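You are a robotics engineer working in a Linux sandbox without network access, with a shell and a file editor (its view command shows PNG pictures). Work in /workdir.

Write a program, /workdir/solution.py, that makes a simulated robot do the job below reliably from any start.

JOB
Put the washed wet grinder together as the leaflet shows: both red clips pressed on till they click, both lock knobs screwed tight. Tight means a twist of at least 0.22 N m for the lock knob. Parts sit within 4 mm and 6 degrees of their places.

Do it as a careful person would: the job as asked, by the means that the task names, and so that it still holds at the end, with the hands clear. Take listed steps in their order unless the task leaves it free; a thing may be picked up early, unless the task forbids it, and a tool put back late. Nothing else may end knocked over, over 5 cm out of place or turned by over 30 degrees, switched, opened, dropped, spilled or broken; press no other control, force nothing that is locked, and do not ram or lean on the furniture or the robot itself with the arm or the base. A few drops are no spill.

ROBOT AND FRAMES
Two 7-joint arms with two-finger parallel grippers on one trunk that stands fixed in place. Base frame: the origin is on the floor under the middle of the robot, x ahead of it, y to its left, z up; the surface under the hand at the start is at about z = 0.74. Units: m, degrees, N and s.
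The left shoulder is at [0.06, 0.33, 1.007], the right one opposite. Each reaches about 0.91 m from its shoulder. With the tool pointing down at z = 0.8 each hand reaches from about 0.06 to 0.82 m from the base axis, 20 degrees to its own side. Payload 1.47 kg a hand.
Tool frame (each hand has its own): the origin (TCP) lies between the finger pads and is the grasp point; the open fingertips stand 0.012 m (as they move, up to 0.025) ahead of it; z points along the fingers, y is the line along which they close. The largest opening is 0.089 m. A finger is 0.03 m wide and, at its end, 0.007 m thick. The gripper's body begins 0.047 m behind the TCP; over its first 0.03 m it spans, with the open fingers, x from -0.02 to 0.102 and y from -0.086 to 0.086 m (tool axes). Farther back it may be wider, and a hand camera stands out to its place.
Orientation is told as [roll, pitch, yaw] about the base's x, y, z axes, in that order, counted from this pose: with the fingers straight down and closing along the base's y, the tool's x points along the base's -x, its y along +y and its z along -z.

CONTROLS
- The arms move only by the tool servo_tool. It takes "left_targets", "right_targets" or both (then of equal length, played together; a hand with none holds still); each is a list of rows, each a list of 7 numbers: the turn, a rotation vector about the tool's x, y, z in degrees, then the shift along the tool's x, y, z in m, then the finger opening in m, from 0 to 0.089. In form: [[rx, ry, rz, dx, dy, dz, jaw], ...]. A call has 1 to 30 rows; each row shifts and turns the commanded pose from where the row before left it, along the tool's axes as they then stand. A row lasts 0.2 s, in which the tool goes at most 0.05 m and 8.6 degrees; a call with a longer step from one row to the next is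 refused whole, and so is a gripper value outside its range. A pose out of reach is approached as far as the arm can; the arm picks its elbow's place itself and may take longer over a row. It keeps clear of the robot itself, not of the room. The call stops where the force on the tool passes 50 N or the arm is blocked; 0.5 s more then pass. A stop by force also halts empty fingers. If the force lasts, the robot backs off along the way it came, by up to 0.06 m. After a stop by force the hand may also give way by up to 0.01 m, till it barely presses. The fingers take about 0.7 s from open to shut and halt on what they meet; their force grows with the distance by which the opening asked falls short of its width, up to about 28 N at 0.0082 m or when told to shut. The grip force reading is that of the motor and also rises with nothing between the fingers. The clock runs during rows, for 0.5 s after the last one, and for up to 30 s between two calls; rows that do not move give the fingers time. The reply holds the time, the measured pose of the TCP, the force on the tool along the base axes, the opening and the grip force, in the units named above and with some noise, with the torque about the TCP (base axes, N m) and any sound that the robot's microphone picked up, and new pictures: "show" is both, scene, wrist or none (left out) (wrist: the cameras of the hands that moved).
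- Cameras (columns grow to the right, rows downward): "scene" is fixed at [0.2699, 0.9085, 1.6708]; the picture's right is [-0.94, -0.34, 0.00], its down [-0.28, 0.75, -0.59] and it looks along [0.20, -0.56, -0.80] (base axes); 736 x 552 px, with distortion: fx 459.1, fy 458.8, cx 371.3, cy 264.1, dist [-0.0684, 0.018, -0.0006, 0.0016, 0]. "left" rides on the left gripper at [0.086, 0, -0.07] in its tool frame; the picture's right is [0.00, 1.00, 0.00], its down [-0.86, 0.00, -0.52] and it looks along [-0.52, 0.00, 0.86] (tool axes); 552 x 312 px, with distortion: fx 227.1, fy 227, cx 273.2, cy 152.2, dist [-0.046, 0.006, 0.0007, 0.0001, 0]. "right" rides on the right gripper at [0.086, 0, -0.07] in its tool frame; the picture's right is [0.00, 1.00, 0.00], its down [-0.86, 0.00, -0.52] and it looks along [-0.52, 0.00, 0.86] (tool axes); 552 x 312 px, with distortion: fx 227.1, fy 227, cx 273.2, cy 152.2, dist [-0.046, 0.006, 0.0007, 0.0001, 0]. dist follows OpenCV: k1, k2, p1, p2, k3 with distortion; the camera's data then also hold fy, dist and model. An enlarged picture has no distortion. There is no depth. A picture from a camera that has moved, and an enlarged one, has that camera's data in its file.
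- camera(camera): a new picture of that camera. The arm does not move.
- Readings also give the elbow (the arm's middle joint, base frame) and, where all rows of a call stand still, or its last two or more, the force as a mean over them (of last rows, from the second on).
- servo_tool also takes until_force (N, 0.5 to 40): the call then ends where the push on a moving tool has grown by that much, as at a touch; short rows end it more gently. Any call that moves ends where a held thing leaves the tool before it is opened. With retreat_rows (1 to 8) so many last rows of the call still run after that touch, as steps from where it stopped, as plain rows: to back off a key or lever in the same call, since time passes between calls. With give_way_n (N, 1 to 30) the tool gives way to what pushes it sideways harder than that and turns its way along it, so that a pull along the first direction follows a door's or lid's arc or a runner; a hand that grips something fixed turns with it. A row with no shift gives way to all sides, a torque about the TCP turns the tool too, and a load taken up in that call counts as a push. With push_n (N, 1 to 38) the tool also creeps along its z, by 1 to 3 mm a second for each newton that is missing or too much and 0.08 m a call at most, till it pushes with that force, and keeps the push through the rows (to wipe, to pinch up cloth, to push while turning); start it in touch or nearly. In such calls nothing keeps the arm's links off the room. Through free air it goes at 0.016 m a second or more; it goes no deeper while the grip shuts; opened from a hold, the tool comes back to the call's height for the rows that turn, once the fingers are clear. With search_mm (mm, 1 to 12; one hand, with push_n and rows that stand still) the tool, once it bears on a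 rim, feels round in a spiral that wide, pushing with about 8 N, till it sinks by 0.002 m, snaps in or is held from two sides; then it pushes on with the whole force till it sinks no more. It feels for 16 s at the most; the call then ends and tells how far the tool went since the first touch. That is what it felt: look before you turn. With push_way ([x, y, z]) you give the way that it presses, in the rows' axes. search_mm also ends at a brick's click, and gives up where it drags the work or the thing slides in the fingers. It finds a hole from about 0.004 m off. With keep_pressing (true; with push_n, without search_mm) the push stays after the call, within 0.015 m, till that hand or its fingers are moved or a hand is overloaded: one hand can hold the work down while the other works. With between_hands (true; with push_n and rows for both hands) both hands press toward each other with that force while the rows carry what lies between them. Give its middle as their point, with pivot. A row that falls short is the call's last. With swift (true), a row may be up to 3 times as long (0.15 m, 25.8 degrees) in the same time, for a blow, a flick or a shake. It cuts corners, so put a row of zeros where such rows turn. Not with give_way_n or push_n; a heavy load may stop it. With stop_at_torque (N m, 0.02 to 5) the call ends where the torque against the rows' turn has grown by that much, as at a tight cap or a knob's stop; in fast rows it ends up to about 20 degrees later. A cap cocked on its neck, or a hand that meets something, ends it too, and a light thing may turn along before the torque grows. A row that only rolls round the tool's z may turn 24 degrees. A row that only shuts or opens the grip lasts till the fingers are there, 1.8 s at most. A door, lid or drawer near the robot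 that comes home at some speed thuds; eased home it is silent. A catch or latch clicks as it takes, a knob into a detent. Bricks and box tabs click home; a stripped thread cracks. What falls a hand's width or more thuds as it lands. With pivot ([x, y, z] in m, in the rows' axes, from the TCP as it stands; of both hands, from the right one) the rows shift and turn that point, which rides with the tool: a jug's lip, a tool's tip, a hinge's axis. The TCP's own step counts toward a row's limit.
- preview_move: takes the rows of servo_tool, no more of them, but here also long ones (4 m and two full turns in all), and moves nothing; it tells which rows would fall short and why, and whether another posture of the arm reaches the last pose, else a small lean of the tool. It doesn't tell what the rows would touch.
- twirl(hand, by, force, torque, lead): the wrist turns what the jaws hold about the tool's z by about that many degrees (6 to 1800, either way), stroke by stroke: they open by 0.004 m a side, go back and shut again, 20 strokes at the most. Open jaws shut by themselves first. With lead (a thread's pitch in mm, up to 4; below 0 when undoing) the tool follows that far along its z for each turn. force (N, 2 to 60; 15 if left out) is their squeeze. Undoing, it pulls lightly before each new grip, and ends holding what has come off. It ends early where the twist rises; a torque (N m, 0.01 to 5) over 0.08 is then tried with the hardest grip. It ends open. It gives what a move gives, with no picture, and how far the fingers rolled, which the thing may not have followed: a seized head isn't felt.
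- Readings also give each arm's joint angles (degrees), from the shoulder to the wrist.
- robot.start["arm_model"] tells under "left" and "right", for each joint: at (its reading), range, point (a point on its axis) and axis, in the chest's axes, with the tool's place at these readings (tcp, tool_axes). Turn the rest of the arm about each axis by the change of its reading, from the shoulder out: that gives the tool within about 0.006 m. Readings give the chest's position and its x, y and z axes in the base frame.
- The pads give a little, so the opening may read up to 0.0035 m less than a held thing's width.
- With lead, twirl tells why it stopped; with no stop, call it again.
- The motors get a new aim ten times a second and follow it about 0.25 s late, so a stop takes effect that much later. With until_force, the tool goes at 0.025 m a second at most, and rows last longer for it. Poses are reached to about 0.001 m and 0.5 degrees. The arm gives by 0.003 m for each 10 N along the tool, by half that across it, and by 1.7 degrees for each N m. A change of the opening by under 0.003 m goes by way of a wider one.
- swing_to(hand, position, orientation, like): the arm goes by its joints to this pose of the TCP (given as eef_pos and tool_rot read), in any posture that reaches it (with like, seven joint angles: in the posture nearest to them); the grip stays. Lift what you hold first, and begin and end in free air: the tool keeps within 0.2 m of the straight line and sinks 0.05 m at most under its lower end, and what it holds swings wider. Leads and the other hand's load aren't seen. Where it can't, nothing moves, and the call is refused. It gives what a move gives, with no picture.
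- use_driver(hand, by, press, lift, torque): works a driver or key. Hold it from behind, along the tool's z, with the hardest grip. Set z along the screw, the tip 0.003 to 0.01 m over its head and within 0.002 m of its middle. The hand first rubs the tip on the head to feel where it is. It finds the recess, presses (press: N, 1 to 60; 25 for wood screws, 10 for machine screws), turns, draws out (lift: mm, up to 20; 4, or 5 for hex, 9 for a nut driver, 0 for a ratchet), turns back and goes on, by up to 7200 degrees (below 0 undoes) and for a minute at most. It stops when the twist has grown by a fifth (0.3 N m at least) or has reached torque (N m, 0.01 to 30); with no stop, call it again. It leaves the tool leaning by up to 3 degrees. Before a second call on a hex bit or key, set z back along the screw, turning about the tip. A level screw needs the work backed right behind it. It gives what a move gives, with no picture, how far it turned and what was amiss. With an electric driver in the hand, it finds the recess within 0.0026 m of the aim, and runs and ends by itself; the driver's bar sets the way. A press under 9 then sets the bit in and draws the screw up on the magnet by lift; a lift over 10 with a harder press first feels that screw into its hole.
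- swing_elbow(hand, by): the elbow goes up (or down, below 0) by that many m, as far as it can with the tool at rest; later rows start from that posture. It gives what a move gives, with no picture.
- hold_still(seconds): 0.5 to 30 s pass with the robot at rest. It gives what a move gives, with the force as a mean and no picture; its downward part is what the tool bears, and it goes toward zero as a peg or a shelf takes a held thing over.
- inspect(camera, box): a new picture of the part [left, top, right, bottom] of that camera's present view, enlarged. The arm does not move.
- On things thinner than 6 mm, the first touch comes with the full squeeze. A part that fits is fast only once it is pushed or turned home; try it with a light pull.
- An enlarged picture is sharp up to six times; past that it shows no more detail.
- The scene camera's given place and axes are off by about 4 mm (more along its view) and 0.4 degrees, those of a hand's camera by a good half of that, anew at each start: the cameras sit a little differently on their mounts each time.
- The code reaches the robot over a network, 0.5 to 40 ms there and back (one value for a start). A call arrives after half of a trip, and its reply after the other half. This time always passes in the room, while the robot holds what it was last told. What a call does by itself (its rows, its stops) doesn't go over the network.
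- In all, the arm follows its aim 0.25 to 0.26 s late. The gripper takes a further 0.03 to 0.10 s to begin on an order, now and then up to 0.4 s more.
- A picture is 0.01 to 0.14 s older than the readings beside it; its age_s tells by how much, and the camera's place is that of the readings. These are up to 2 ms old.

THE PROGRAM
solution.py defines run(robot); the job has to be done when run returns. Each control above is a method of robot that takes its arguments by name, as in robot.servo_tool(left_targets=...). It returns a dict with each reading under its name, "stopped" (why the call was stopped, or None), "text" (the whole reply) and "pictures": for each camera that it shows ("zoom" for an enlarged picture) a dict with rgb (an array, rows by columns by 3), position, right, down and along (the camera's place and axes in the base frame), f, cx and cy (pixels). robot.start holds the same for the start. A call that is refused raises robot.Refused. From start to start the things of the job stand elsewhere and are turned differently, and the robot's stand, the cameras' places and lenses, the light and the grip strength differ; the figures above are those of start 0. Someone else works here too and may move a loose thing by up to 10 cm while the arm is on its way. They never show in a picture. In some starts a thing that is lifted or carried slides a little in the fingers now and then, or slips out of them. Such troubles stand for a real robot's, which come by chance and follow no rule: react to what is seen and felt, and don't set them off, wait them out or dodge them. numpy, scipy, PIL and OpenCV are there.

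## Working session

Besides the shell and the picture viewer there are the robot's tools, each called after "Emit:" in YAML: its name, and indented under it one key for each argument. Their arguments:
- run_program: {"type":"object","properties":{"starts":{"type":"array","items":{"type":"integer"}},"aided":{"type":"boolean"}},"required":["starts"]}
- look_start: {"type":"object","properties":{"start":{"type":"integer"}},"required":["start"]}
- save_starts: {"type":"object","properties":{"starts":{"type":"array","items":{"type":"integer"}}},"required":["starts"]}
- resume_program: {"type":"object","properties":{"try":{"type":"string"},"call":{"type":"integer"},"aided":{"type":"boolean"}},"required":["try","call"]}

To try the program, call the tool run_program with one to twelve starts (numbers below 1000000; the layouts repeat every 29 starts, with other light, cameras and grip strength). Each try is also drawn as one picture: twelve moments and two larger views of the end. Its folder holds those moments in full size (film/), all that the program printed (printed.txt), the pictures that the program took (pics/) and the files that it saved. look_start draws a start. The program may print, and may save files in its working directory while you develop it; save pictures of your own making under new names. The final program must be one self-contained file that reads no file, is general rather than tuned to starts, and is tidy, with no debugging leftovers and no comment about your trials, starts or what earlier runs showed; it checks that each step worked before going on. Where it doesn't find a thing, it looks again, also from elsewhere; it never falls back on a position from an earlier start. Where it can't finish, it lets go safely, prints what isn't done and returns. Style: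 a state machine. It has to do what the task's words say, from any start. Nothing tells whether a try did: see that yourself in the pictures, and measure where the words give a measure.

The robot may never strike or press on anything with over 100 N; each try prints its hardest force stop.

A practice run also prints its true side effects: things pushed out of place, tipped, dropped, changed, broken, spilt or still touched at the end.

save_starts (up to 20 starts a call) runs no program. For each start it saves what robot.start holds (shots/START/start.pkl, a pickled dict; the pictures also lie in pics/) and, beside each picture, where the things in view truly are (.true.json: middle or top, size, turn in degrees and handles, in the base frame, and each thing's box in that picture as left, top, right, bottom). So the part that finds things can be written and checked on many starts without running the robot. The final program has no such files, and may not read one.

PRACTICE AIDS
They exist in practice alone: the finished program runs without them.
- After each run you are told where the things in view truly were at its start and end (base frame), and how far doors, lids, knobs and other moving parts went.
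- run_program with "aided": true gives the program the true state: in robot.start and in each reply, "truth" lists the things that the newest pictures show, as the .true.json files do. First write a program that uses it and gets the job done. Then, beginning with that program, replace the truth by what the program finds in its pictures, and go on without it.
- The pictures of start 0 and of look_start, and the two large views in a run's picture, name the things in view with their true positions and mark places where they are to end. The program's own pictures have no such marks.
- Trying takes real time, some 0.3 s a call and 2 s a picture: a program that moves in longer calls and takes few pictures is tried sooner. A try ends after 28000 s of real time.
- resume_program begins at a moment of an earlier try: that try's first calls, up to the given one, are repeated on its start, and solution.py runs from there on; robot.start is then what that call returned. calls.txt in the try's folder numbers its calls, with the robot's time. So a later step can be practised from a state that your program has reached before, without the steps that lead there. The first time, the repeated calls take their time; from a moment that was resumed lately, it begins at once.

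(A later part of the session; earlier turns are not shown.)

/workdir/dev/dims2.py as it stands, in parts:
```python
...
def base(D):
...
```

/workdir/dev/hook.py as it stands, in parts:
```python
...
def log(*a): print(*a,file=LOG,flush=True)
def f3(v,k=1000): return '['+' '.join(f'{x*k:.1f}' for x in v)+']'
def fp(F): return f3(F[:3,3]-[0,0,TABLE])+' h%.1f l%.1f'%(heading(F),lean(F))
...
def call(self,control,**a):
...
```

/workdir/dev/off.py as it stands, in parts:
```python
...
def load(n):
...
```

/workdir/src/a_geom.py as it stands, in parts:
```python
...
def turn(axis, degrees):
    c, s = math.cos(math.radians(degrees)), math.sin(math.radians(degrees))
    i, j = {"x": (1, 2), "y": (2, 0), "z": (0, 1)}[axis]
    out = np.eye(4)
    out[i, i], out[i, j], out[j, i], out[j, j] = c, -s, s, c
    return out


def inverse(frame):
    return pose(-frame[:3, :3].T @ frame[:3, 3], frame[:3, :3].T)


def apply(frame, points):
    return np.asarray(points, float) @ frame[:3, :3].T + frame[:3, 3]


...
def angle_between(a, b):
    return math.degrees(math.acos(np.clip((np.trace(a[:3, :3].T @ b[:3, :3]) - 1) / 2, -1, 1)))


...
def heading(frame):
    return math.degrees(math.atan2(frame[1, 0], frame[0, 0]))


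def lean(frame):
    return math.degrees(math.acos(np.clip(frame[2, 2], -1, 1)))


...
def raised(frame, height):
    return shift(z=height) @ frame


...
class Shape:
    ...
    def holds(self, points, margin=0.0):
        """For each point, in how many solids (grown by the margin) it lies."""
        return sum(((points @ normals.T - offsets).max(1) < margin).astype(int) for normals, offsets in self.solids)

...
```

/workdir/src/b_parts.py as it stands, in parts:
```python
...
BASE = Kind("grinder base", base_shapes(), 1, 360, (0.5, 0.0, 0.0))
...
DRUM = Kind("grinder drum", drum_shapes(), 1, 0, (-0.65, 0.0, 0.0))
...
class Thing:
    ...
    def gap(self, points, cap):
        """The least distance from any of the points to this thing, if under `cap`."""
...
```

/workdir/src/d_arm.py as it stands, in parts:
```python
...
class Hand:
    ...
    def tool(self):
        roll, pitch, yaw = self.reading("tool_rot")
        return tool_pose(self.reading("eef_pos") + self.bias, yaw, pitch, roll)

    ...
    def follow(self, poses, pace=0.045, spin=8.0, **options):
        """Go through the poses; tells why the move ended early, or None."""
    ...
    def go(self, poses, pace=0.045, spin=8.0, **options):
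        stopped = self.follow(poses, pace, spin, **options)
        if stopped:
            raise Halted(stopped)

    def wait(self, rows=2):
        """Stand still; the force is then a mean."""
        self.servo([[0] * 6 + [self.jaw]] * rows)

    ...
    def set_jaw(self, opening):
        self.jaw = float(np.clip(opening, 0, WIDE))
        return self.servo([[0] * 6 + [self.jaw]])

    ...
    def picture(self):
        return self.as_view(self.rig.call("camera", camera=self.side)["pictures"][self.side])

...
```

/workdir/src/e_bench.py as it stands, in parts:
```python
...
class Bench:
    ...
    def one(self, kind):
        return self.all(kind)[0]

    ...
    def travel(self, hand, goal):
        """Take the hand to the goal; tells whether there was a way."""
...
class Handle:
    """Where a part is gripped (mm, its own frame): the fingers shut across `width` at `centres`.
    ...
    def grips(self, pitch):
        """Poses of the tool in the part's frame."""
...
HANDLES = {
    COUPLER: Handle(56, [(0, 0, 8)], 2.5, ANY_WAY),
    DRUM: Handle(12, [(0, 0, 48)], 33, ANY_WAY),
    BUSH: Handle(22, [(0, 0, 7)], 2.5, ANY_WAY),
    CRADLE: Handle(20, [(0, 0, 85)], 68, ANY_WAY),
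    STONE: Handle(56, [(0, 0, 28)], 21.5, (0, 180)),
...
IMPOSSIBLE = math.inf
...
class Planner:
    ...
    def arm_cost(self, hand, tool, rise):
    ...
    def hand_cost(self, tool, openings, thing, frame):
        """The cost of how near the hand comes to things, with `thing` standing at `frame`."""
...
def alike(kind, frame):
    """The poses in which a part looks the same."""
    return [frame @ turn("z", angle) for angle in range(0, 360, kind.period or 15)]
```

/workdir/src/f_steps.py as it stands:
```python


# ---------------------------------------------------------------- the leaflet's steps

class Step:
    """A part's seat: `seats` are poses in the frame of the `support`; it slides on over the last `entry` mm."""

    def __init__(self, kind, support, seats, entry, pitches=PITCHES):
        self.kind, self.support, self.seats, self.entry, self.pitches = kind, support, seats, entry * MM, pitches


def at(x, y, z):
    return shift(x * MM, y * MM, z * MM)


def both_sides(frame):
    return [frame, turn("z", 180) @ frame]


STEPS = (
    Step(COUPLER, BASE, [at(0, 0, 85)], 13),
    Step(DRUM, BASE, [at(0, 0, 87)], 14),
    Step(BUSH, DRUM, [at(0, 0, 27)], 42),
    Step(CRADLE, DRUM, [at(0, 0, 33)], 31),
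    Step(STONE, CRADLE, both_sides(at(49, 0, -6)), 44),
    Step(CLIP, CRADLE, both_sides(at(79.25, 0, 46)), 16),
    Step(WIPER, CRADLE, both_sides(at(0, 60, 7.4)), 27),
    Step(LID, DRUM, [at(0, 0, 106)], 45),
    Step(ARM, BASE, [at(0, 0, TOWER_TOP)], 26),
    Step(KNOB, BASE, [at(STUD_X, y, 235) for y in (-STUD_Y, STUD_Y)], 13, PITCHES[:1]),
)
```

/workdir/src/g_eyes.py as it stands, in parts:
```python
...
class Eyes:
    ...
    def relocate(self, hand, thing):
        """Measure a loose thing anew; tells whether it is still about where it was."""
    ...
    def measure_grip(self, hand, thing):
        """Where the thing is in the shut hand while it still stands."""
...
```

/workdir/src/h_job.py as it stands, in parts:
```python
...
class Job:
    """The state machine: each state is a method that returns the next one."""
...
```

```bash
cd /workdir; cat src/h_job.py; cat dev/build.py dev/hook.py dev/off.py dev/plan_test.py dev/lg.sh
```

```text
# ---------------------------------------------------------------- the job

class Job:
    """The state machine: each state is a method that returns the next one."""

    def __init__(self, robot):
        self.rig = Rig(robot)
        self.bench = Bench(self.rig)
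        self.eyes = Eyes(self.bench)
        self.planner = Planner(self.bench)
        self.open_seats = [(step, seat) for step in STEPS for seat in step.seats]
        self.move = self.step = self.seat = None
        self.setbacks = 0

    def run(self, state):
        while state:
            state = state()

    def survey(self):
        return self.calibrate

    def calibrate(self):
        base = self.bench.one(BASE)
        for hand in sorted(self.rig.hands, key=lambda hand: np.linalg.norm(hand.shoulder - base.frame[:3, 3])):
            self.eyes.calibrate(hand)
        return self.choose

    def choose(self):
        """Plan the next part's way to its seat, if need be by way of a free spot."""
        if not self.open_seats:
            return self.finish
        step = self.step = self.open_seats[0][0]
        support = self.bench.one(step.support)
        targets = [frame for owner, seat in self.open_seats if owner is step
                   for frame in alike(step.kind, support.frame @ seat)]
        loose = [thing for thing in self.bench.all(step.kind) if not thing.fitted]
        fitters = [hand for hand in self.rig.hands if hand.calibrated]
        rise = step.entry + HOVER
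        moves = [self.planner.best_move(fitters, thing, targets, rise, step.pitches) for thing in loose]
        self.move = min(filter(None, moves), key=lambda move: move.cost, default=None)
        if self.move:
            self.seat = inverse(support.frame) @ self.move.target
        else:
            self.move, self.seat = self.planner.relay(fitters, loose[0], targets, rise, step.pitches), None
        return self.approach if self.move else None

    def approach(self):
        """Come over the part in two stages, measuring it at each."""
        hand, thing, grip = self.move.hand, self.move.thing, self.move.grip
        self.bench.make_way(hand)
        hand.set_jaw(self.move.opening)
        planned = thing.frame
        clear = thing.top - TABLE - HANDLES[thing.kind].lowest + 0.012
        for rise in (clear + 0.06, clear):
            goal = raised(thing.frame @ grip, rise)
            if rise == clear:
                hand.go([goal], 0.02)
            elif not self.bench.travel(hand, goal):
                raise Halted("no way to the part")
            if not self.eyes.relocate(hand, thing) and not self.eyes.search_round(hand, thing):
                raise Halted("part lost")
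            if distance(thing.frame, planned) > 0.01 or angle_between(thing.frame, planned) > 10:
                return self.choose
        return self.take

    def take(self):
        hand, thing = self.move.hand, self.move.thing
        goal = thing.frame @ self.move.grip
        hand.go([raised(goal, hand.tool[2, 3] - goal[2, 3] - 0.003), goal], 0.004, until_force=7)
        hand.set_jaw(0)
        if abs(hand.width + 0.001 - HANDLES[thing.kind].width) > 0.004:
            raise Halted("missed")
        self.eyes.measure_grip(hand, thing)
        hand.load = thing
        hand.go([raised(hand.tool, 0.025)], 0.01)
        return self.carry

    def holding_pose(self, target, rise=0.0):
        return raised(target @ inverse(self.move.thing.in_hand), rise)

    def carry(self):
        entry = 0 if self.seat is None else self.step.entry
        if not self.bench.travel(self.move.hand, self.holding_pose(self.move.target, entry + HOVER)):
            raise Halted("no way")
        return self.align

    def align(self):
        hand = self.move.hand
        view = self.eyes.measure_slide(hand)
        if self.seat is not None:
            support = self.bench.one(self.step.support)
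            self.eyes.measure_support(hand, support, [view])
            self.move.target = support.frame @ self.seat
        return self.insert

    def insert(self):
        hand = self.move.hand
        entry = 0 if self.seat is None else self.step.entry
        goal = self.holding_pose(self.move.target)
        for rise in (0.014, 0.009, 0.004):
            hand.go([raised(goal, entry + rise)], 0.006)
        hand.follow([raised(goal, -0.006)], 0.002, until_force=6)
        hand.wait()
        if self.seat is not None and self.step.kind is CLIP:
            return self.press
        if self.seat is not None and self.step.kind is KNOB:
            return self.screw
        return self.release

    def press(self):
        hand = self.move.hand
        hand.follow([raised(hand.tool, -0.02)], 0.001, until_force=20)
        hand.wait()
        return self.release

    def screw(self):
        hand = self.move.hand
        for _ in range(3):
            hand.use("twirl", by=1800, force=20, torque=0.3, lead=1.25)
        return self.release

    def release(self):
        hand, thing = self.move.hand, self.move.thing
        thing.frame = hand.tool @ thing.in_hand
        hand.set_jaw(HANDLES[thing.kind].width + RELEASE)
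        hand.load = None
        hand.go([raised(hand.tool, 0.06)], 0.012)
        return self.verify

    def verify(self):
        hand, thing = self.move.hand, self.move.thing
        if self.seat is None:
            thing.frame = self.move.target
            return self.choose
        support = self.bench.one(self.step.support)
        self.eyes.measure_fitted(hand, thing)
        entry = min((entry for entry in self.open_seats if entry[0] is self.step),
                    key=lambda entry: distance(entry[1], self.seat))
        self.open_seats.remove(entry)
        thing.frame = nearest_alike(thing.kind, thing.frame, support.frame @ entry[1])
        thing.fitted = True
        return self.choose

    def finish(self):
        for hand in self.rig.hands:
            self.bench.travel(hand, hand.park)
        return None


HOVER = 0.022
"""build.py [--aided] [--resume RUN IDX] [--stop EXPR] [--extra FILE]"""
import sys,glob,pickle,base64,zlib,os
a=sys.argv[1:]
src=''.join(open(f).read() for f in sorted(glob.glob('/workdir/src/[a-y]_*.py')))
if '--final' in a:
    open('/workdir/solution.py','w').write(src+open('/workdir/src/z_main.py').read());sys.exit()
lay={}
if '--aided' in a:
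    if not os.path.exists('/workdir/dev/layouts.pkl'):
        exec(open('/workdir/dev/off.py').read())
        pickle.dump({n:[(t.kind.name,t.frame.round(4).tolist()) for t in load(n)[1]] for n in range(15)},open('/workdir/dev/layouts.pkl','wb'))
    lay=pickle.load(open('/workdir/dev/layouts.pkl','rb'))
res=''
if '--resume' in a:
    run,idx=a[a.index('--resume')+1:][:2]
    ST,V=pickle.load(open(glob.glob(f'/workdir/runs/{run}*/z.pkl')[0],'rb'));S=ST['list'][int(idx)]
    res=base64.b64encode(zlib.compress(pickle.dumps((ST['start'],S)))).decode();print('resume at call',S['n'],S['state'])
stop='lambda job,name:'+a[a.index('--stop')+1] if '--stop' in a else 'None'
extra=open(a[a.index('--extra')+1]).read() if '--extra' in a else ''
open('/workdir/solution.py','w').write(src+open('/workdir/dev/hook.py').read()+f'\nLAYOUTS={lay!r}\nRESUME={res!r}\nSTOP={stop}\n'+extra)


# ======================================================= DEV HOOK
import pickle, time, base64, zlib, traceback
KINDS={k.name:k for k in (BASE,LEAFLET,COUPLER,DRUM,BUSH,CRADLE,STONE,CLIP,WIPER,LID,ARM,KNOB,PEDESTAL)}
LOG=open('log.txt','w');N=[0];VIEWS=[];TRUTH=[];STATES={}
def log(*a): print(*a,file=LOG,flush=True)
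def f3(v,k=1000): return '['+' '.join(f'{x*k:.1f}' for x in v)+']'
def fp(F): return f3(F[:3,3]-[0,0,TABLE])+' h%.1f l%.1f'%(heading(F),lean(F))
def fd(F): return f3(F[:3,3])+f3(np.degrees(rotation_vector(F)),1)
def truth_frame(t):
    off={'grinder base':(0.045,0),'green wiper':(0.005,0.012),'lock arm':(0.0875,0),'leaflet':(0,0.0965)}.get(t['name'],(0,0))
    return shift(*t['centre'][:2],t['foot_top_z'][0])@turn('z',t['yaw'])@shift(-off[0],-off[1])
_call=Rig.call
def call(self,control,**a):
    N[0]+=1
    r=_call(self,control,**a)
    if r.get('truth'): TRUTH[:]=r['truth']
    side=a.get('hand') or ('left' if 'left_targets' in a else 'right' if 'right_targets' in a else None)
    if side:
        h=self.left if side=='left' else self.right
        opt={k:v for k,v in a.items() if not k.endswith('targets') and k!='hand'}
        n=len(a.get(side+'_targets',[]))
        snd=[l for l in r['text'].split('\n') if not l.startswith(('left_','right_','clock','chest')) and 'joints allow a turn' not in l]
        log(f"  {N[0]} t{r.get('clock',0):.0f} {control[:5]} {side[0]} n{n} {opt or ''} p{f3(h.tool[:3,3]-[0,0,TABLE])} F{f3(h.force,1)} T{f3(h.reading('wrist_torque'),100)} w{h.width*1000:.1f} g{h.reading('gripper_force'):.0f} Q{f3(h.reading('joint angles'),1)} {' | '.join(snd)[:400]}")
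    return r
Rig.call=call
_as_view=Hand.as_view
def as_view(self,pic):
    v=_as_view(self,pic)
    if N[0]:
        VIEWS.append(dict(n=N[0],side=self.side,pic={**{k:pic[k] for k in pic if k!='rgb'},'rgb':cv2.imencode('.png',pic['rgb'])[1]},mount=self.mount.copy(),width=self.width,truth=list(TRUTH)))
    return v
Hand.as_view=as_view
def snapshot(job,state):
    b=job.bench;mv=job.move;ix=lambda t:b.things.index(t) if t in b.things else None
    return dict(n=N[0],state=state.__name__,things=[(t.kind.name,{k:v for k,v in t.__dict__.items() if k!='kind'}) for t in b.things],area=getattr(b,'area',None),
        hands=[dict(mount=h.mount.copy(),command=h.command,bias=h.bias,jaw=h.jaw,calibrated=h.calibrated,load=ix(h.load)) for h in job.rig.hands],
        seats=[(STEPS.index(s),[i for i,x in enumerate(s.seats) if x is seat][0]) for s,seat in job.open_seats],step=STEPS.index(job.step) if job.step else None,seat=job.seat,
        move=mv and dict(cost=mv.cost,hand=mv.hand.side,thing=ix(mv.thing),grip=mv.grip,opening=mv.opening,target=mv.target),
        eyes={k:v for k,v in job.eyes.__dict__.items() if k not in('bench','rig')},reply={k:v for k,v in job.rig.reply.items() if k not in('pictures','truth','arm_model')})
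def restore(job,S):
    b=job.bench;b.things=[]
    for name,d in S['things']:
        t=Thing(KINDS[name],None);t.__dict__.update(d);b.things.append(t)
    b.area=S['area']
    for h,d in zip(job.rig.hands,S['hands']):
        h.mount[:]=d['mount'];h.bias=d['bias'];h.command=d['command'];h.jaw=d['jaw'];h.calibrated=d['calibrated'];h.load=None if d['load'] is None else b.things[d['load']]
    job.open_seats=[(STEPS[i],STEPS[i].seats[k]) for i,k in S['seats']];job.step=None if S['step'] is None else STEPS[S['step']];job.seat=S['seat']
    m=S['move']
    if m: job.move=Move(m['cost'],job.rig.left if m['hand']=='left' else job.rig.right,None if m['thing'] is None else b.things[m['thing']],m['grip'],m['opening'],m['target'])
    job.eyes.__dict__.update(S['eyes']);job.rig.reply={**job.rig.reply,**S['reply']};N[0]=S['n']
    return getattr(job,S['state'])
def wrap_log(cls,name,after):
    if not hasattr(cls,name): return
    f=getattr(cls,name)
    def g(self,*a,**k):
        t0=time.process_time();r=f(self,*a,**k)
        try: log(f' {name} {time.process_time()-t0:.1f}s',after(self,r,*a))
        except Exception as e: log(' logfail',name,e)
        return r
    setattr(cls,name,g)
def vs_truth(thing):
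    T=[t for t in TRUTH if t['name']==thing.kind.name]
    if not T: return ''
    t=min(T,key=lambda t:np.linalg.norm(t['centre']-thing.middle))
    return f"true {fp(truth_frame(t))} tilt{t['tilt']}"
R2=lambda e:np.round(getattr(e,'rating',0),2)
wrap_log(Eyes,'calibrate',lambda e,r,h:f"{r} {R2(e)} mount {fd(h.mount)} base {fp(e.bench.one(BASE).frame)} {vs_truth(e.bench.one(BASE))}")
wrap_log(Eyes,'relocate',lambda e,r,h,t:f"{r} {R2(e)} {fp(t.frame)} {vs_truth(t)}")
wrap_log(Eyes,'search_round',lambda e,r,h,t:f"{r} {R2(e)} {fp(t.frame)} {vs_truth(t)}")
wrap_log(Eyes,'measure_grip',lambda e,r,h,t:f"{R2(e)} {fp(t.frame)} {vs_truth(t)}")
wrap_log(Eyes,'measure_slide',lambda e,r,h:f"{R2(e)} slide {fd(e.slide)} at {fp(h.tool@h.load.in_hand)} {vs_truth(Thing(h.load.kind,h.tool@h.load.in_hand))}")
wrap_log(Eyes,'measure_support',lambda e,r,h,s,*a:f"{R2(e)} {fp(s.frame)} {vs_truth(s)}")
wrap_log(Eyes,'measure_fitted',lambda e,r,h,t:f"{R2(e)} {fp(t.frame)} {vs_truth(t)}")
def aided_survey(job):
    from scipy.spatial import Delaunay
    b=job.bench
    b.things+=[Thing(KINDS[n],np.array(F)) for n,F in LAYOUTS[min(LAYOUTS,key=lambda k:layout_gap(job,k))]]
    P=np.array([t.middle[:2] for t in b.things if t.kind not in (PEDESTAL,LEAFLET)])
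    G=(grid(0.9,0.02).reshape(-1,3)+[0.5,0,TABLE]);b.area=G[Delaunay(P).find_simplex(G[:,:2])>=0]
    return job.calibrate
def layout_gap(job,k):
    return sum(min([np.linalg.norm(np.array(F)[:2,3]-truth_frame(t)[:2,3]) for n,F in LAYOUTS[k] if n==t['name']]+[1]) for t in job.rig.robot.start['truth'] if t['name'] in KINDS)
def run(robot):
    if RESUME:
        start,S=pickle.loads(zlib.decompress(base64.b64decode(RESUME)))
        class Proxy:
            def __getattr__(s,k): return start if k=='start' else getattr(robot,k)
        job=Job(Proxy());state=restore(job,S)
    else:
        start={**robot.start,'pictures':{s:{**robot.start['pictures'][s],'rgb':np.zeros(robot.start['pictures'][s]['rgb'].shape,np.uint8)} for s in('left','right','scene')}}
        job=Job(robot);state=job.survey
    STATES['start']=start;t00=time.time()
    try:
        while state:
            name=state.__name__;STATES.setdefault('list',[]).append(snapshot(job,state))
            if STOP and STOP(job,name): break
            t0=time.process_time();log(f'== {name} #{len(STATES["list"])-1} n{N[0]} real {time.time()-t00:.0f}')
            state=aided_survey(job) if name=='survey' and LAYOUTS else (job.attempt(state) if hasattr(job,'attempt') else state())
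            mv=job.move
            if name=='choose' and mv: log(f" {time.process_time()-t0:.0f}s {mv.thing.kind.name} {mv.hand.side} cost {mv.cost:.1f} pitch {180-lean(mv.grip):.0f} {'RELAY' if job.seat is None else ''} from {fp(mv.thing.frame)} to {fp(mv.target)}")
            if name=='release': log(f" left at {fp(mv.thing.frame)} off {fd(inverse(mv.target)@mv.thing.frame)}")
    except Exception:
        log(traceback.format_exc());print(traceback.format_exc()[-600:])
    print('open seats',len(job.open_seats),'calls',N[0],'real',round(time.time()-t00))
    pickle.dump((STATES,VIEWS),open('z.pkl','wb'))
import sys,glob,pickle,time; sys.path.insert(0,'/workdir/dev')
for f in sorted(glob.glob('/workdir/src/[a-y]_*.py')): exec(compile(open(f).read(),f,'exec'))
from mont import mont
np.set_printoptions(suppress=True,linewidth=200)
class Fake:
    def __init__(s,n): s.start=pickle.load(open(f'/workdir/shots/{n}/start.pkl','rb'))
KINDS={k.name:k for k in (BASE,LEAFLET,COUPLER,DRUM,BUSH,CRADLE,STONE,CLIP,WIPER,LID,ARM,KNOB)}
def truth_frame(t):
    off={'grinder base':(0.047,0),'green wiper':(0.005,0.012),'lock arm':(0.0875,0),'leaflet':(0,0.0965)}.get(t['name'],(0,0))
    return shift(*t['centre'][:2],TABLE)@turn('z',t['yaw'])@shift(-off[0],-off[1])
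def load(n):
    d=glob.glob(f'/workdir/runs/01[123]_start{n}/z.pkl')[0]
    S,T,log=pickle.load(open(d,'rb'))
    mounts={'left':np.eye(4),'right':np.eye(4)};V=[]
    for tag,side,pic,tool,w in S:
        v=View(pic,mounts[side]);v.tool=tool;v.screens=[(finger_shape(w,1.2),tool)];v.tag=tag;v.side=side;V.append(v)
    things=[Thing(KINDS[t['name']],truth_frame(t)) for t in T]
    if n==9: things=[t for t in things if not(t.kind is CRADLE and t.frame[0,3]>0.28)]
    return V,things,log
def draw(v,items,scale=1,screens=(),gamma=0.8):
    im=cv2.resize(v.rgb,None,fx=scale,fy=scale,interpolation=cv2.INTER_CUBIC)
    im=np.clip((im/255.)**gamma*255,0,255).astype(np.uint8)
    for shape,frame in items:
        m=Match(v,shape,frame,screens)
        for p in m.pixels: cv2.circle(im,tuple(np.round(((p+0.5)*scale-0.5)*16).astype(int).tolist()),10,(0,255,0),-1,cv2.LINE_AA,4)
    return im
def load_cal(n):
    V,things,log=load(n);M=pickle.load(open('/workdir/dev/mounts.pkl','rb'))[n]
    for v in V:
        if v.side=='left': v.mount[:]=M[0]
        elif n not in (9,10,12): v.mount[:]=M[1]
    return [v for v in V if v.tag=='survey'],things
def run_data(run):
    ST,V=pickle.load(open(glob.glob(f'/workdir/runs/{run}*/z.pkl')[0],'rb'));out={}
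    for d in V:
        pic=dict(d['pic']);pic['rgb']=cv2.imdecode(pic['rgb'],1);v=View(pic,d['mount']);v.tool=v.stated@inverse(CAMERA);v.screens=[(finger_shape(d['width'],1.2),v.tool)];v.truth=d['truth'];v.side=d['side'];v.grip=d['width'];out[d['n']]=v
    return ST,out
def things_of(S):
    out=[]
    for name,d in S['things']:
        t=Thing({**KINDS,'arm pedestal':PEDESTAL}[name],None);t.__dict__.update(d);out.append(t)
    return out
def save(ims,name='a',cols=2):
    h=max(i.shape[0] for i in ims);w=max(i.shape[1] for i in ims)
    ims=[cv2.copyMakeBorder(i,0,h-i.shape[0],0,w-i.shape[1],0) for i in ims]
    while len(ims)%cols: ims.append(np.zeros_like(ims[0]))
    cv2.imwrite(f'/workdir/pics/{name}.png',np.vstack([np.hstack(ims[i:i+cols]) for i in range(0,len(ims),cols)])[...,::-1])
exec(open('/workdir/dev/off.py').read())
def area(bench):
    from scipy.spatial import Delaunay
    P=np.array([t.middle[:2] for t in bench.things if t.kind not in (PEDESTAL,LEAFLET)])
    G=(grid(0.9,0.02).reshape(-1,3)+[0.5,0,TABLE]);return G[Delaunay(P).find_simplex(G[:,:2])>=0]
for n in map(int,sys.argv[1].split(',')):
    V,things,log=load(n);rig=Rig(Fake(n));bench=Bench(rig);bench.things+=things;bench.area=area(bench);pl=Planner(bench)
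    out=[];T0=time.time()
    for step in STEPS:
        seats=list(step.seats)
        while seats:
            t0=time.time()
            sup=bench.one(step.support).frame
            if step.kind is CRADLE: sup=pose(sup[:3,3],bench.one(BASE).frame[:3,:3])
            targets=[f for s in seats for f in alike(step.kind,sup@s)]
            th=[t for t in bench.all(step.kind) if not t.fitted][0]
            mv=pl.best_move(rig.hands,th,targets,step.entry+0.02,step.pitches);txt=''
            if mv is None or mv.cost>8:
                r=pl.relay(rig.hands,th,targets,step.entry+0.02,step.pitches)
                if r and (mv is None or r.cost+3<mv.cost):
                    th.frame=r.target;txt=f'RELAY({r.hand.side[0]},{r.cost:.1f},{th.middle[:2].round(2)})';mv=pl.best_move(rig.hands,th,targets,step.entry+0.02,step.pitches)
            if mv is None: out.append(f'{step.kind.name.split()[1]} FAIL');th.frame=targets[0]
            else:
                th.frame=mv.target;out.append(f'{step.kind.name.split()[1]} {txt}{mv.hand.side[0]} {mv.cost:.1f} p{math.degrees(math.acos(min(1,-mv.grip[2,2]))):.0f}')
            th.fitted=True;seats.pop(int(np.argmin([distance(sup@s,th.frame) for s in seats])))
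    print(n,round(time.time()-T0),'s:',' | '.join(out),flush=True)
#!/bin/bash
# lg.sh run [from] [to] : compact log
sed -e 's/\(left\|right\) joints allow a turn about the tool.s z of: \[[^]]*\]//' -e 's/the force on the tool changed by as much as was asked.*/FORCE/' -e "${T:-s/ T\[[^]]*\]//}" -e "${Q:-s/ Q\[[^]]*\]//}" /workdir/runs/$1*/log.txt | sed -n "${2:-1},${3:-\$}p" | cut -c1-${W:-220}
```

View /workdir/start0/pics/000_scene.png

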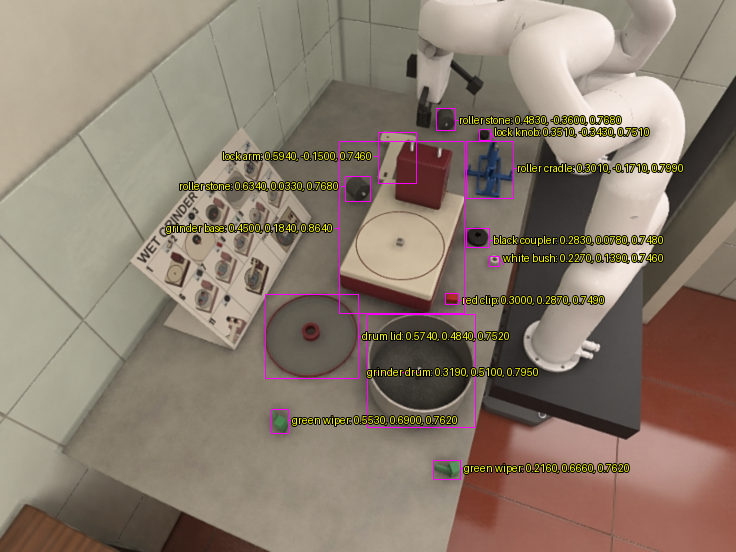

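```bash
cd /workdir; ls runs; awk '/^STOP=/{f=1} f' solution.py | cut -c1-250; for d in runs/017*; do echo $d; cat $d/printed.txt | tail -30 | cut -c1-250; done
```

```text
002_start0
003_start0
004_start0
005_start0
006_start0
007_start0
008_start0
009_start0
010_start1
011_start1
012_start0
012_start2
012_start3
012_start4
012_start5
012_start6
012_start7
013_start10
013_start11
013_start12
013_start13
013_start14
013_start8
013_start9
014_start2
014_start7
015_start2
016_start10
016_start2
016_start4
016_start7
017_start4
STOP=None
def take(self):
    hand,thing=self.move.hand,self.move.thing
    def tr():
        hand.picture();log('TRUTH',[(t['centre'],t['tilt'],t['foot_top_z']) for t in TRUTH if t['name']=='grinder drum'])
    goal=thing.frame@self.move.grip
    for dz in (0,-0.004):
        hand.go([raised(goal,dz)],0.004,until_force=7);hand.set_jaw(0)
        for k in range(3): hand.go([raised(hand.command,0.005)],0.002);hand.wait(3)
        hand.wait(15);tr()
        hand.follow([raised(goal,dz)],0.002,until_force=5);hand.set_jaw(0.03)
    hand.go([raised(goal,0.12)],0.02)
    c=thing.frame[:3,3]
    rim=tool_pose(c+[0,-0.1005,0.11-0.008],180)
    hand.go([raised(rim,0.06)],0.03);hand.go([rim],0.004,until_force=7);hand.set_jaw(0)
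    for k in range(7):
        if hand.follow([raised(hand.command,0.008)],0.002): break
        hand.wait(3);tr()
    hand.wait(15);tr()
    hand.follow([rim],0.003);hand.set_jaw(0.03);tr()
    return None
Job.take=take
runs/017_start4
open seats 13 calls 125 real 137
```

```bash
cd /workdir; T=s/zzz// W=200 dev/lg.sh 017 | tail -60
```

```text
== take #0 n71 real 0
  72 t109 servo l n23 {'until_force': 7} p[385.1 467.8 56.9] F[-0.3 0.0 0.5] T[-1.0 0.0 0.0] w29.3 g0 
  73 t110 servo l n1  p[384.6 467.6 56.4] F[-0.1 -0.7 -0.9] T[2.0 -2.0 0.0] w11.5 g20 
  74 t111 servo l n3  p[384.2 467.1 59.0] F[0.2 -0.5 -11.0] T[2.0 -2.0 0.0] w11.5 g20 
  75 t112 servo l n3  p[384.9 467.5 59.7] F[-0.5 -0.5 -9.3] T[-6.0 5.0 -4.0] w11.5 g20 
  76 t113 servo l n3  p[384.6 467.2 64.3] F[1.0 0.0 -9.2] T[1.0 -4.0 -2.0] w11.5 g19 
  77 t114 servo l n3  p[384.6 467.2 64.3] F[0.9 0.4 -9.2] T[-1.0 -1.0 0.0] w11.5 g20 
  78 t116 servo l n3  p[384.0 467.2 68.5] F[-0.7 -0.9 -8.6] T[0.0 4.0 -1.0] w11.5 g20 
  79 t117 servo l n3  p[384.1 467.2 68.7] F[-0.9 0.1 -9.2] T[-3.0 5.0 0.0] w11.5 g20 
  80 t120 servo l n15  p[384.1 467.2 68.7] F[-1.3 -0.2 -9.3] T[-3.0 4.0 0.0] w11.5 g20 
TRUTH [([0.384, 0.467, 0.795], 0, [0.74, 0.85])]
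  82 t122 servo l n6 {'until_force': 5} p[384.4 467.3 69.0] F[-1.9 -1.9 -1.8] T[-5.0 3.0 3.0] w11.5 g20 stopped in row 4 (left hand): FORCE
  83 t123 servo l n1  p[384.7 467.5 69.3] F[0.1 0.1 0.2] T[1.0 -1.0 2.0] w30.3 g0 
  84 t124 servo l n4 {'until_force': 7} p[385.4 466.9 53.8] F[0.5 -0.4 0.6] T[0.0 -2.0 0.0] w30.3 g0 
  85 t126 servo l n1  p[384.4 466.6 53.8] F[-2.6 -0.5 1.7] T[-3.0 4.0 -1.0] w11.5 g20 
  86 t127 servo l n3  p[384.7 466.7 55.7] F[0.0 -0.4 -3.7] T[-1.0 3.0 1.0] w11.5 g20 
  87 t128 servo l n3  p[385.0 466.9 56.2] F[-0.8 -0.3 -9.0] T[0.0 3.0 -4.0] w11.5 g20 
  88 t129 servo l n3  p[386.0 467.3 61.2] F[-0.2 0.3 -8.9] T[-3.0 0.0 4.0] w11.5 g20 
  89 t130 servo l n3  p[386.0 467.3 61.2] F[1.0 0.7 -8.4] T[1.0 -3.0 2.0] w11.5 g20 
  90 t131 servo l n3  p[385.2 467.0 65.5] F[0.7 0.0 -9.2] T[-2.0 0.0 3.0] w11.5 g20 
  91 t132 servo l n3  p[385.2 467.0 65.5] F[-1.6 -0.3 -9.4] T[1.0 5.0 -1.0] w11.5 g19 
  92 t136 servo l n15  p[385.2 467.0 65.5] F[-1.5 -0.7 -9.1] T[-3.0 4.0 1.0] w11.5 g20 
TRUTH [([0.384, 0.467, 0.795], 0, [0.74, 0.85])]
  94 t137 servo l n6 {'until_force': 5} p[385.7 467.8 65.8] F[-2.8 -1.8 -3.3] T[-5.0 8.0 0.0] w11.5 g20 stopped in row 3 (left hand): FORCE
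  95 t139 servo l n1  p[385.9 467.9 65.9] F[-0.4 0.4 0.7] T[-1.0 2.0 -3.0] w30.5 g0 
  96 t141 servo l n8  p[382.8 464.6 179.0] F[0.4 1.1 0.1] T[0.0 -4.0 1.0] w30.5 g0 
  97 t144 servo l n14  p[385.4 366.9 160.9] F[0.3 -0.4 0.0] T[0.0 2.0 2.0] w30.5 g0 
  98 t148 servo l n15 {'until_force': 7} p[385.9 366.7 101.2] F[0.4 -0.3 0.5] T[0.0 0.0 -2.0] w30.5 g0 
  99 t149 servo l n1  p[386.0 367.5 101.3] F[0.6 3.0 0.3] T[40.0 0.0 -3.0] w4.4 g19 
  100 t151 servo l n5  p[386.2 366.8 106.1] F[0.1 0.8 -8.0] T[-41.0 -3.0 4.0] w4.4 g18 
  101 t152 servo l n3  p[385.9 366.7 106.0] F[-0.5 -1.3 -7.4] T[-54.0 -3.0 5.0] w4.4 g19 
TRUTH [([0.385, 0.463, 0.797], 2, [0.738, 0.855])]
  103 t154 servo l n5  p[386.4 367.5 113.4] F[-0.2 0.7 -8.7] T[-53.0 3.0 6.0] w5.9 g20 
  104 t155 servo l n3  p[386.4 367.5 113.4] F[-0.1 1.3 -8.3] T[-51.0 4.0 6.0] w5.9 g20 
TRUTH [([0.385, 0.462, 0.799], 5, [0.735, 0.863])]
  106 t156 servo l n5  p[386.3 367.8 124.2] F[-0.4 -0.1 -8.9] T[-57.0 4.0 11.0] w7.9 g20 
  107 t157 servo l n3  p[386.9 367.6 125.2] F[0.2 -0.4 -9.7] T[-51.0 -3.0 1.0] w8.1 g20 
TRUTH [([0.386, 0.458, 0.803], 9, [0.729, 0.876])]
  109 t159 servo l n5  p[386.1 367.2 132.4] F[0.2 0.3 -9.3] T[-52.0 1.0 7.0] w9.4 g20 
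  110 t160 servo l n3  p[385.8 367.2 132.4] F[-0.6 0.7 -8.5] T[-51.0 9.0 16.0] w9.8 g20 
TRUTH [([0.386, 0.455, 0.805], 12, [0.726, 0.884])]
  112 t162 servo l n5  p[385.9 366.3 140.6] F[0.5 -0.1 -8.7] T[-56.0 3.0 4.0] w10.8 g20 
  113 t163 servo l n3  p[385.8 366.4 140.7] F[-0.7 -1.3 -7.0] T[-50.0 4.0 4.0] w10.8 g20 
TRUTH [([0.386, 0.451, 0.807], 15, [0.722, 0.891])]
  115 t165 servo l n5  p[386.0 366.6 149.4] F[1.5 -0.2 -8.8] T[-39.0 -5.0 -8.0] w10.1 g20 
  116 t166 servo l n3  p[385.7 366.6 149.5] F[0.7 -2.0 -8.2] T[-39.0 -4.0 -11.0] w10.1 g20 
TRUTH [([0.386, 0.449, 0.808], 17, [0.722, 0.894])]
  118 t168 servo l n5  p[385.4 366.8 157.4] F[0.1 0.3 -7.6] T[-19.0 -4.0 -8.0] w8.4 g20 
  119 t169 servo l n3  p[385.4 366.7 157.4] F[1.1 -0.7 -7.7] T[-26.0 -1.0 -5.0] w8.4 g20 
TRUTH [([0.385, 0.447, 0.808], 17, [0.722, 0.894])]
  121 t172 servo l n15  p[385.1 366.5 157.5] F[0.0 -0.2 -7.5] T[-25.0 -5.0 -10.0] w8.4 g19 
TRUTH [([0.385, 0.447, 0.808], 17, [0.722, 0.894])]
  123 t177 servo l n19  p[387.8 366.7 112.0] F[-4.7 -2.3 15.1] T[-10.0 2.0 23.0] w4.9 g19 
  124 t178 servo l n1  p[387.4 366.6 112.9] F[-0.2 0.3 0.3] T[-2.0 -5.0 1.0] w30.1 g0 
TRUTH [([0.386, 0.465, 0.795], 0, [0.74, 0.85])]
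```

```bash
cd /workdir; cat dev/collect.py dev/det.py dev/detsum.py dev/gaps.py; python3 - <<'E'
import pickle,numpy as np
s=pickle.load(open('/workdir/shots/0/start.pkl','rb'))
print(s['arm_model']['left']); print(s.keys())
E
ls shots
```

```text
import pickle
def run(robot):
    rig=Rig(robot);S=[];log=[]
    truth={(t['name'],tuple(t['centre'])):t for t in robot.start['truth']}
    def mv(h,goal):
        q=h.posture(goal)
        if q is None: print('no ik',goal[:3,3]);return False
        st=h.follow(h.sweep(h.tool,h.joints,goal,q))
        if st or distance(goal,h.tool)>0.006: print(h.side,st,distance(goal,h.tool))
        log.append((h.side,h.joints,h.tool))
        return True
    def snap(h,tag,pts=None):
        h.wait(1);r=rig.call('camera',camera=h.side) if pts is None else None
        if r:
            for t in r['truth']: truth[(t['name'],tuple(t['centre']))]=t
            v=h.as_view(r['pictures'][h.side])
        else: v=h.close_up(pts)
        if v: S.append((tag,h.side,dict(rgb=v.rgb,f=v.focal[0],fy=v.focal[1],cx=v.centre[0],cy=v.centre[1],dist=v.lens,position=v.stated[:3,3],right=v.stated[:3,0],down=v.stated[:3,1],along=v.stated[:3,2]),v.tool,h.width))
    L,R=rig.left,rig.right
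    mv(L,tool_pose((0.35,0.35,1.1),180))
    for x,y in ((0.38,-0.25),(0.68,-0.15)):
        mv(R,R.aim(np.array([x,y,TABLE]),0.44,180,31));snap(R,'survey')
    def T(n): return [t for k,t in truth.items() if k[0]==n][0]
    c=np.array(T('roller cradle')['centre']);c[2]=0.79
    box=np.array(list(itertools.product((-1,1),repeat=3)))
    mv(R,R.aim(c,0.36,180,20))
    for yaw,pitch,d in ((180,25,0.22),(90,0,0.26),(270,10,0.3)):
        mv(R,R.aim(c,d,yaw,pitch));snap(R,'calR',c+box*[0.07,0.09,0.04])
    mv(R,tool_pose((0.25,-0.52,1.1),150))
    for x,y in ((0.36,0.18),(0.38,0.62),(0.66,0.62),(0.66,0.25)):
        mv(L,L.aim(np.array([x,y,TABLE]),0.44,180,31));snap(L,'survey')
    b=T('grinder base');B=shift(*b['centre'][:2],TABLE)@turn('z',b['yaw'])@shift(-0.047)
    ring=apply(B,np.c_[circle(110),np.full(48,84)]*MM)
    for yaw,pitch,d in ((180,31,0.30),(270,0,0.25),(180,0,0.2),(20,10,0.28)):
        if mv(L,L.aim(apply(B,[0,0,0.084]),d,yaw,pitch)):
            snap(L,'calL',ring);snap(L,'calL',apply(B,[0,0,0.09])+box*0.012)
    for yaw,pitch,d in ((20,10,0.2),(180,20,0.2)):
        if mv(L,L.aim(apply(B,[0.172,0,0.235]),d,yaw,pitch)): snap(L,'calL',apply(B,[0.172,0,0.235]+box*[0.03,0.045,0.015]))
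    pickle.dump((S,list(truth.values()),log),open('z.pkl','wb'))
exec(open('/workdir/dev/off.py').read())
import collections
out=[]
for n in map(int,sys.argv[1].split(',')):
    V,things=load_cal(n)
    for vi,v in enumerate(V):
        ax=v.frame[:3,2];c=v.eye+ax*(TABLE-v.eye[2])/ax[2]
        for kind in LARGE+SMALL:
            t0=time.time()
            order=LARGE+SMALL;scr=[(o.kind.bulk,o.frame) for o in things if order.index(o.kind)<order.index(kind)]
            if kind in LARGE: continue
            F=sightings(v,kind,c,0.42,scr)
            dt=time.time()-t0
            tr=[t for t in things if t.kind is kind]
            def good(s,t): return np.linalg.norm(apply(s.frame,kind.middle)-t.middle)<(0.02 if kind is LEAFLET else 0.008) and (not kind.period or abs(wrap(heading(s.frame)-heading(t.frame),kind.period))<14)
            for t in tr:
                sh=Match(v,kind.look,t.frame,scr).share
                g=[s for s in F if good(s,t)]
                if np.abs(t.middle-c)[:2].max()<0.42 and sh>0.6: out.append(('T',n,vi,kind.name,sh,g[0].score if g else -1,g[0].quality if g else 0,g[0].misfit if g else 0,dt))
            for s in F:
                if not any(good(s,t) for t in tr):
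                    near=min(things,key=lambda t:np.linalg.norm(t.middle-apply(s.frame,kind.middle)))
                    d=np.linalg.norm(near.middle-apply(s.frame,kind.middle))
                    out.append(('F',n,vi,kind.name,s.share,s.score,s.quality,s.misfit,near.kind.name if d<0.04 else str(apply(s.frame,kind.middle)[:2].round(2))))
pickle.dump(out,open(sys.argv[2],'wb'))
import pickle,sys,numpy as np
out=sum([pickle.load(open(f,'rb')) for f in sys.argv[1:]],[])
for k in dict.fromkeys(o[3] for o in out):
    T=[o for o in out if o[3]==k and o[0]=='T'];F=sorted([o for o in out if o[3]==k and o[0]=='F'],key=lambda o:-o[5])
    if T: print(k,len(T),'true',np.percentile([o[5] for o in T],[0,10,25,50,100]).round(2),'t',np.mean([o[8] for o in T]).round(1),'worst',[(o[1],o[2],round(o[4],2),round(o[5],2),round(o[7],1)) for o in sorted(T,key=lambda o:o[5])[:4]])
    print('    false',[(o[1],o[2],round(o[5],2),o[8]) for o in F[:6]])
exec(open('/workdir/dev/off.py').read())
B=shift(0.5,0.22,TABLE)@turn('z',-90)
base=Thing(BASE,B);drum=Thing(DRUM,B@at(0,0,86));cr=Thing(CRADLE,drum.frame@at(0,0,31))
placed=[base,drum,cr]
def report(kind,seat,pitches=(0,8,-8,12,-12,18,-18,24,-24,34,-34)):
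    tg=cr.frame@seat;H=HANDLES[kind]
    for p in pitches:
        out=[]
        for g in H.grips(p):
            tool=tg@g
            tips,rest=(apply(tool,np.concatenate(q)) for q in zip(*(hand_points(round(o/MM)) for o in (H.width,H.width+RELEASE))))
            out.append('x%+.0f '%(inverse(cr.frame)@tool)[0,0]+' '.join(f'{t.kind.name.split()[1][:2]} {t.gap(tips,0.02)/MM:.0f}/{t.gap(rest,0.02)/MM:.0f}' for t in placed[1:]))
        print(kind.name,p,' | '.join(out))
report(STONE,at(49,0,-7))
placed+=[Thing(STONE,cr.frame@s) for s in both_sides(at(49,0,-7))][:1]
report(CLIP,at(79.25,0,46))
report(WIPER,at(0,60,7.4))
{'at': [24.62, 8.32, 15.92, 95.19, -2.33, 76.82, -139.1], 'range': [[-175.0, 175.0], [-116.0, 118.0], [-175.0, 175.0], [-3.0, 181.0], [-175.0, 175.0], [-95.0, 178.0], [-175.0, 175.0]], 'point': [[0.06, 0.33, 0.0], [0.06, 0.33, 0.0], [0.0985, 0.3123, 0.2899], [0.1379, 0.2784, 0.2826], [0.4054, 0.0509, 0.2799], [0.4054, 0.0509, 0.2799], [0.4628, 0.0011, 0.1829]], 'axis': [[0.0, 0.0, -1.0], [0.4166, 0.9091, 0.0], [-0.1315, 0.0603, -0.9895], [0.6474, 0.7611, -0.0397], [-0.7358, 0.6377, 0.228], [0.6549, 0.7557, 0.0], [0.0, 0.0, 1.0]], 'slides': [False, False, False, False, False, False, False], 'tcp': [0.4628, 0.0011, 0.0331], 'tool_axes': [[-1.0, 0.0002, 0.0], [0.0002, 1.0, 0.0], [0.0, 0.0, -1.0]]}
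dict_keys(['stopped', 'text', 'clock', 'left_eef_pos', 'left_tool_rot', 'left_contact_force', 'left_wrist_torque', 'left_grip_width', 'left_gripper_force', 'left_joint angles', 'left_elbow', 'right_eef_pos', 'right_tool_rot', 'right_contact_force', 'right_wrist_torque', 'right_grip_width', 'right_gripper_force', 'right_joint angles', 'right_elbow', 'chest position', 'chest axes', 'pictures', 'arm_model'])
0
1
10
11
12
13
14
2
3
4
5
6
7
8
9
```

```bash
cd /workdir; grep -n "^==" runs/016_start4/log.txt | head -20; python3 - <<'E'
import re
p='/workdir/src/f_steps.py';s=open(p).read()
s=s.replace("at(79.25, 0, 46)), 16)","at(79.25, 0, 53)), 9)").replace("at(0, 60, 7.4)), 27)","at(0, 60, 6.5)), 28)").replace("[at(0, 0, 106)], 45)","[at(0, 0, 103)], 48)")
open(p,'w').write(s)
E
cat > /tmp/x_drum.py <<'E'
HANG=58
def tipped(frame, angle):
    knee = math.degrees(math.atan2(15, 102-53))
    for (x, z), share in (((53, 0), min(angle, knee)), ((102, 15), max(0, angle - knee))):
        frame = frame @ at(x, 0, z) @ turn("y", share) @ at(-x, 0, -z)
    return frame
HANDLES[DRUM]=Handle(4.4,[(-100.5,0,100)],74,(90,270))
def arc_cost(self,hand,thing,frame,grip,on):
    cost=self.hand_cost(frame@grip,(0.004,0.024),thing,frame)
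    if on is not None and not on.kind.bulk.holds(apply(inverse(on.frame),[apply(frame,[0.104,0,-0.02])]),-0.011)[0]: return IMPOSSIBLE
    for a in (0,20,40,HANG):
        if cost==IMPOSSIBLE: break
        F=tipped(frame,a)
        cost+=self.arm_cost(hand,F@grip,0.1 if a in(0,HANG) else 0)/4
        P=apply(F,DRUM.bulk.point);P=P[P[:,2]>frame[2,3]+0.02] if on is not None else P
        g=self.bench.gap(P,[thing]+[t for t in self.bench.things if t.fitted],0.025)
        if a: cost+=IMPOSSIBLE if g<0.004 else ((0.025-g)/0.012)**2/3
    return cost
def tipping(self,hand,thing,seat,support):
    best=None
    for grip in HANDLES[DRUM].grips(0):
        A=[(arc_cost(self,hand,thing,f,grip,None),f) for f in alike(DRUM,thing.frame)]
        B=[(arc_cost(self,hand,thing,f,grip,support),f) for f in alike(DRUM,raised(seat,-0.003))]
        log('A',[(round(heading(f)),round(c,1)) for c,f in A if c<99]);log('B',[(round(heading(f)),round(c,1)) for c,f in B if c<99])
        for (a,f),(b,g) in itertools.product(A,B):
            c=a+b+angle_between(f,g)/200
            if best is None or c<best[0]: best=(c,f,g,grip)
    return best
def choose(self):
    hand=self.rig.left;thing=self.bench.one(DRUM);base=self.bench.one(BASE)
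    def tr(scene=False):
        hand.wait(3)
        hand.picture()
        if scene: self.rig.call('camera',camera='scene')
        log('TRUTH',[(t['centre'],t['tilt']) for t in TRUTH if t['name']=='grinder drum'],'model',f3(apply(hand.tool@thing.in_hand,[0,0,0.055])),round(lean(hand.tool@thing.in_hand),1))
    c,f,g,grip=tipping(self.planner,hand,thing,base.frame@at(0,0,87),base);log(c,fp(f),fp(g))
    thing.frame=f;hand.set_jaw(0.024)
    self.bench.travel(hand,raised(f@grip,0.11));self.eyes.relocate(hand,thing)
    hand.go([raised(thing.frame@grip,0.05)],0.02);self.eyes.relocate(hand,thing)
    hand.go([thing.frame@grip],0.004,until_force=7);hand.set_jaw(0);self.eyes.measure_grip(hand,thing);hand.load=thing
    f=thing.frame;back=inverse(thing.in_hand)
    for a0,a1 in ((0,8),(8,17),(17,30),(30,44),(44,HANG)):
        hand.go([tipped(f,a)@back for a in np.linspace(a0,a1,6)[1:]],0.008,2.5);tr(a1 in (30,HANG))
    hand.go([raised(hand.command,0.03)],0.006);tr(True)
    log('travel',self.bench.travel(hand,raised(tipped(g,HANG)@back,0.03)));tr(True)
    log(hand.follow([raised(tipped(g,HANG)@back,-0.004)],0.002,until_force=4));tr()
    for a0,a1 in ((HANG,40),(40,25),(25,17),(17,10),(10,3.2)):
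        hand.go([tipped(g,a)@back for a in np.linspace(a0,a1,6)[1:]],0.006,2);tr(a1 in (25,10))
    hand.go([raised(g,0.003)@back],0.003,1);tr()
    hand.set_jaw(0.016);tr(True);hand.load=None;hand.go([raised(hand.tool,0.08)],0.012);tr(True)
    return None
Job.choose=choose
E
grep -n "choose" runs/016_start4/log.txt
```

```text
1:== survey #0 n0 real 0
2:== calibrate #1 n0 real 0
28:== choose #2 n38 real 72
30:== approach #3 n38 real 84
38:== take #4 n45 real 100
44:== carry #5 n50 real 109
46:== align #6 n51 real 113
50:== insert #7 n54 real 118
56:== release #8 n59 real 129
60:== verify #9 n61 real 132
63:== choose #10 n63 real 134
65:== approach #11 n63 real 135
74:== take #12 n71 real 153
80:== carry #13 n76 real 166
28:== choose #2 n38 real 72
63:== choose #10 n63 real 134
```

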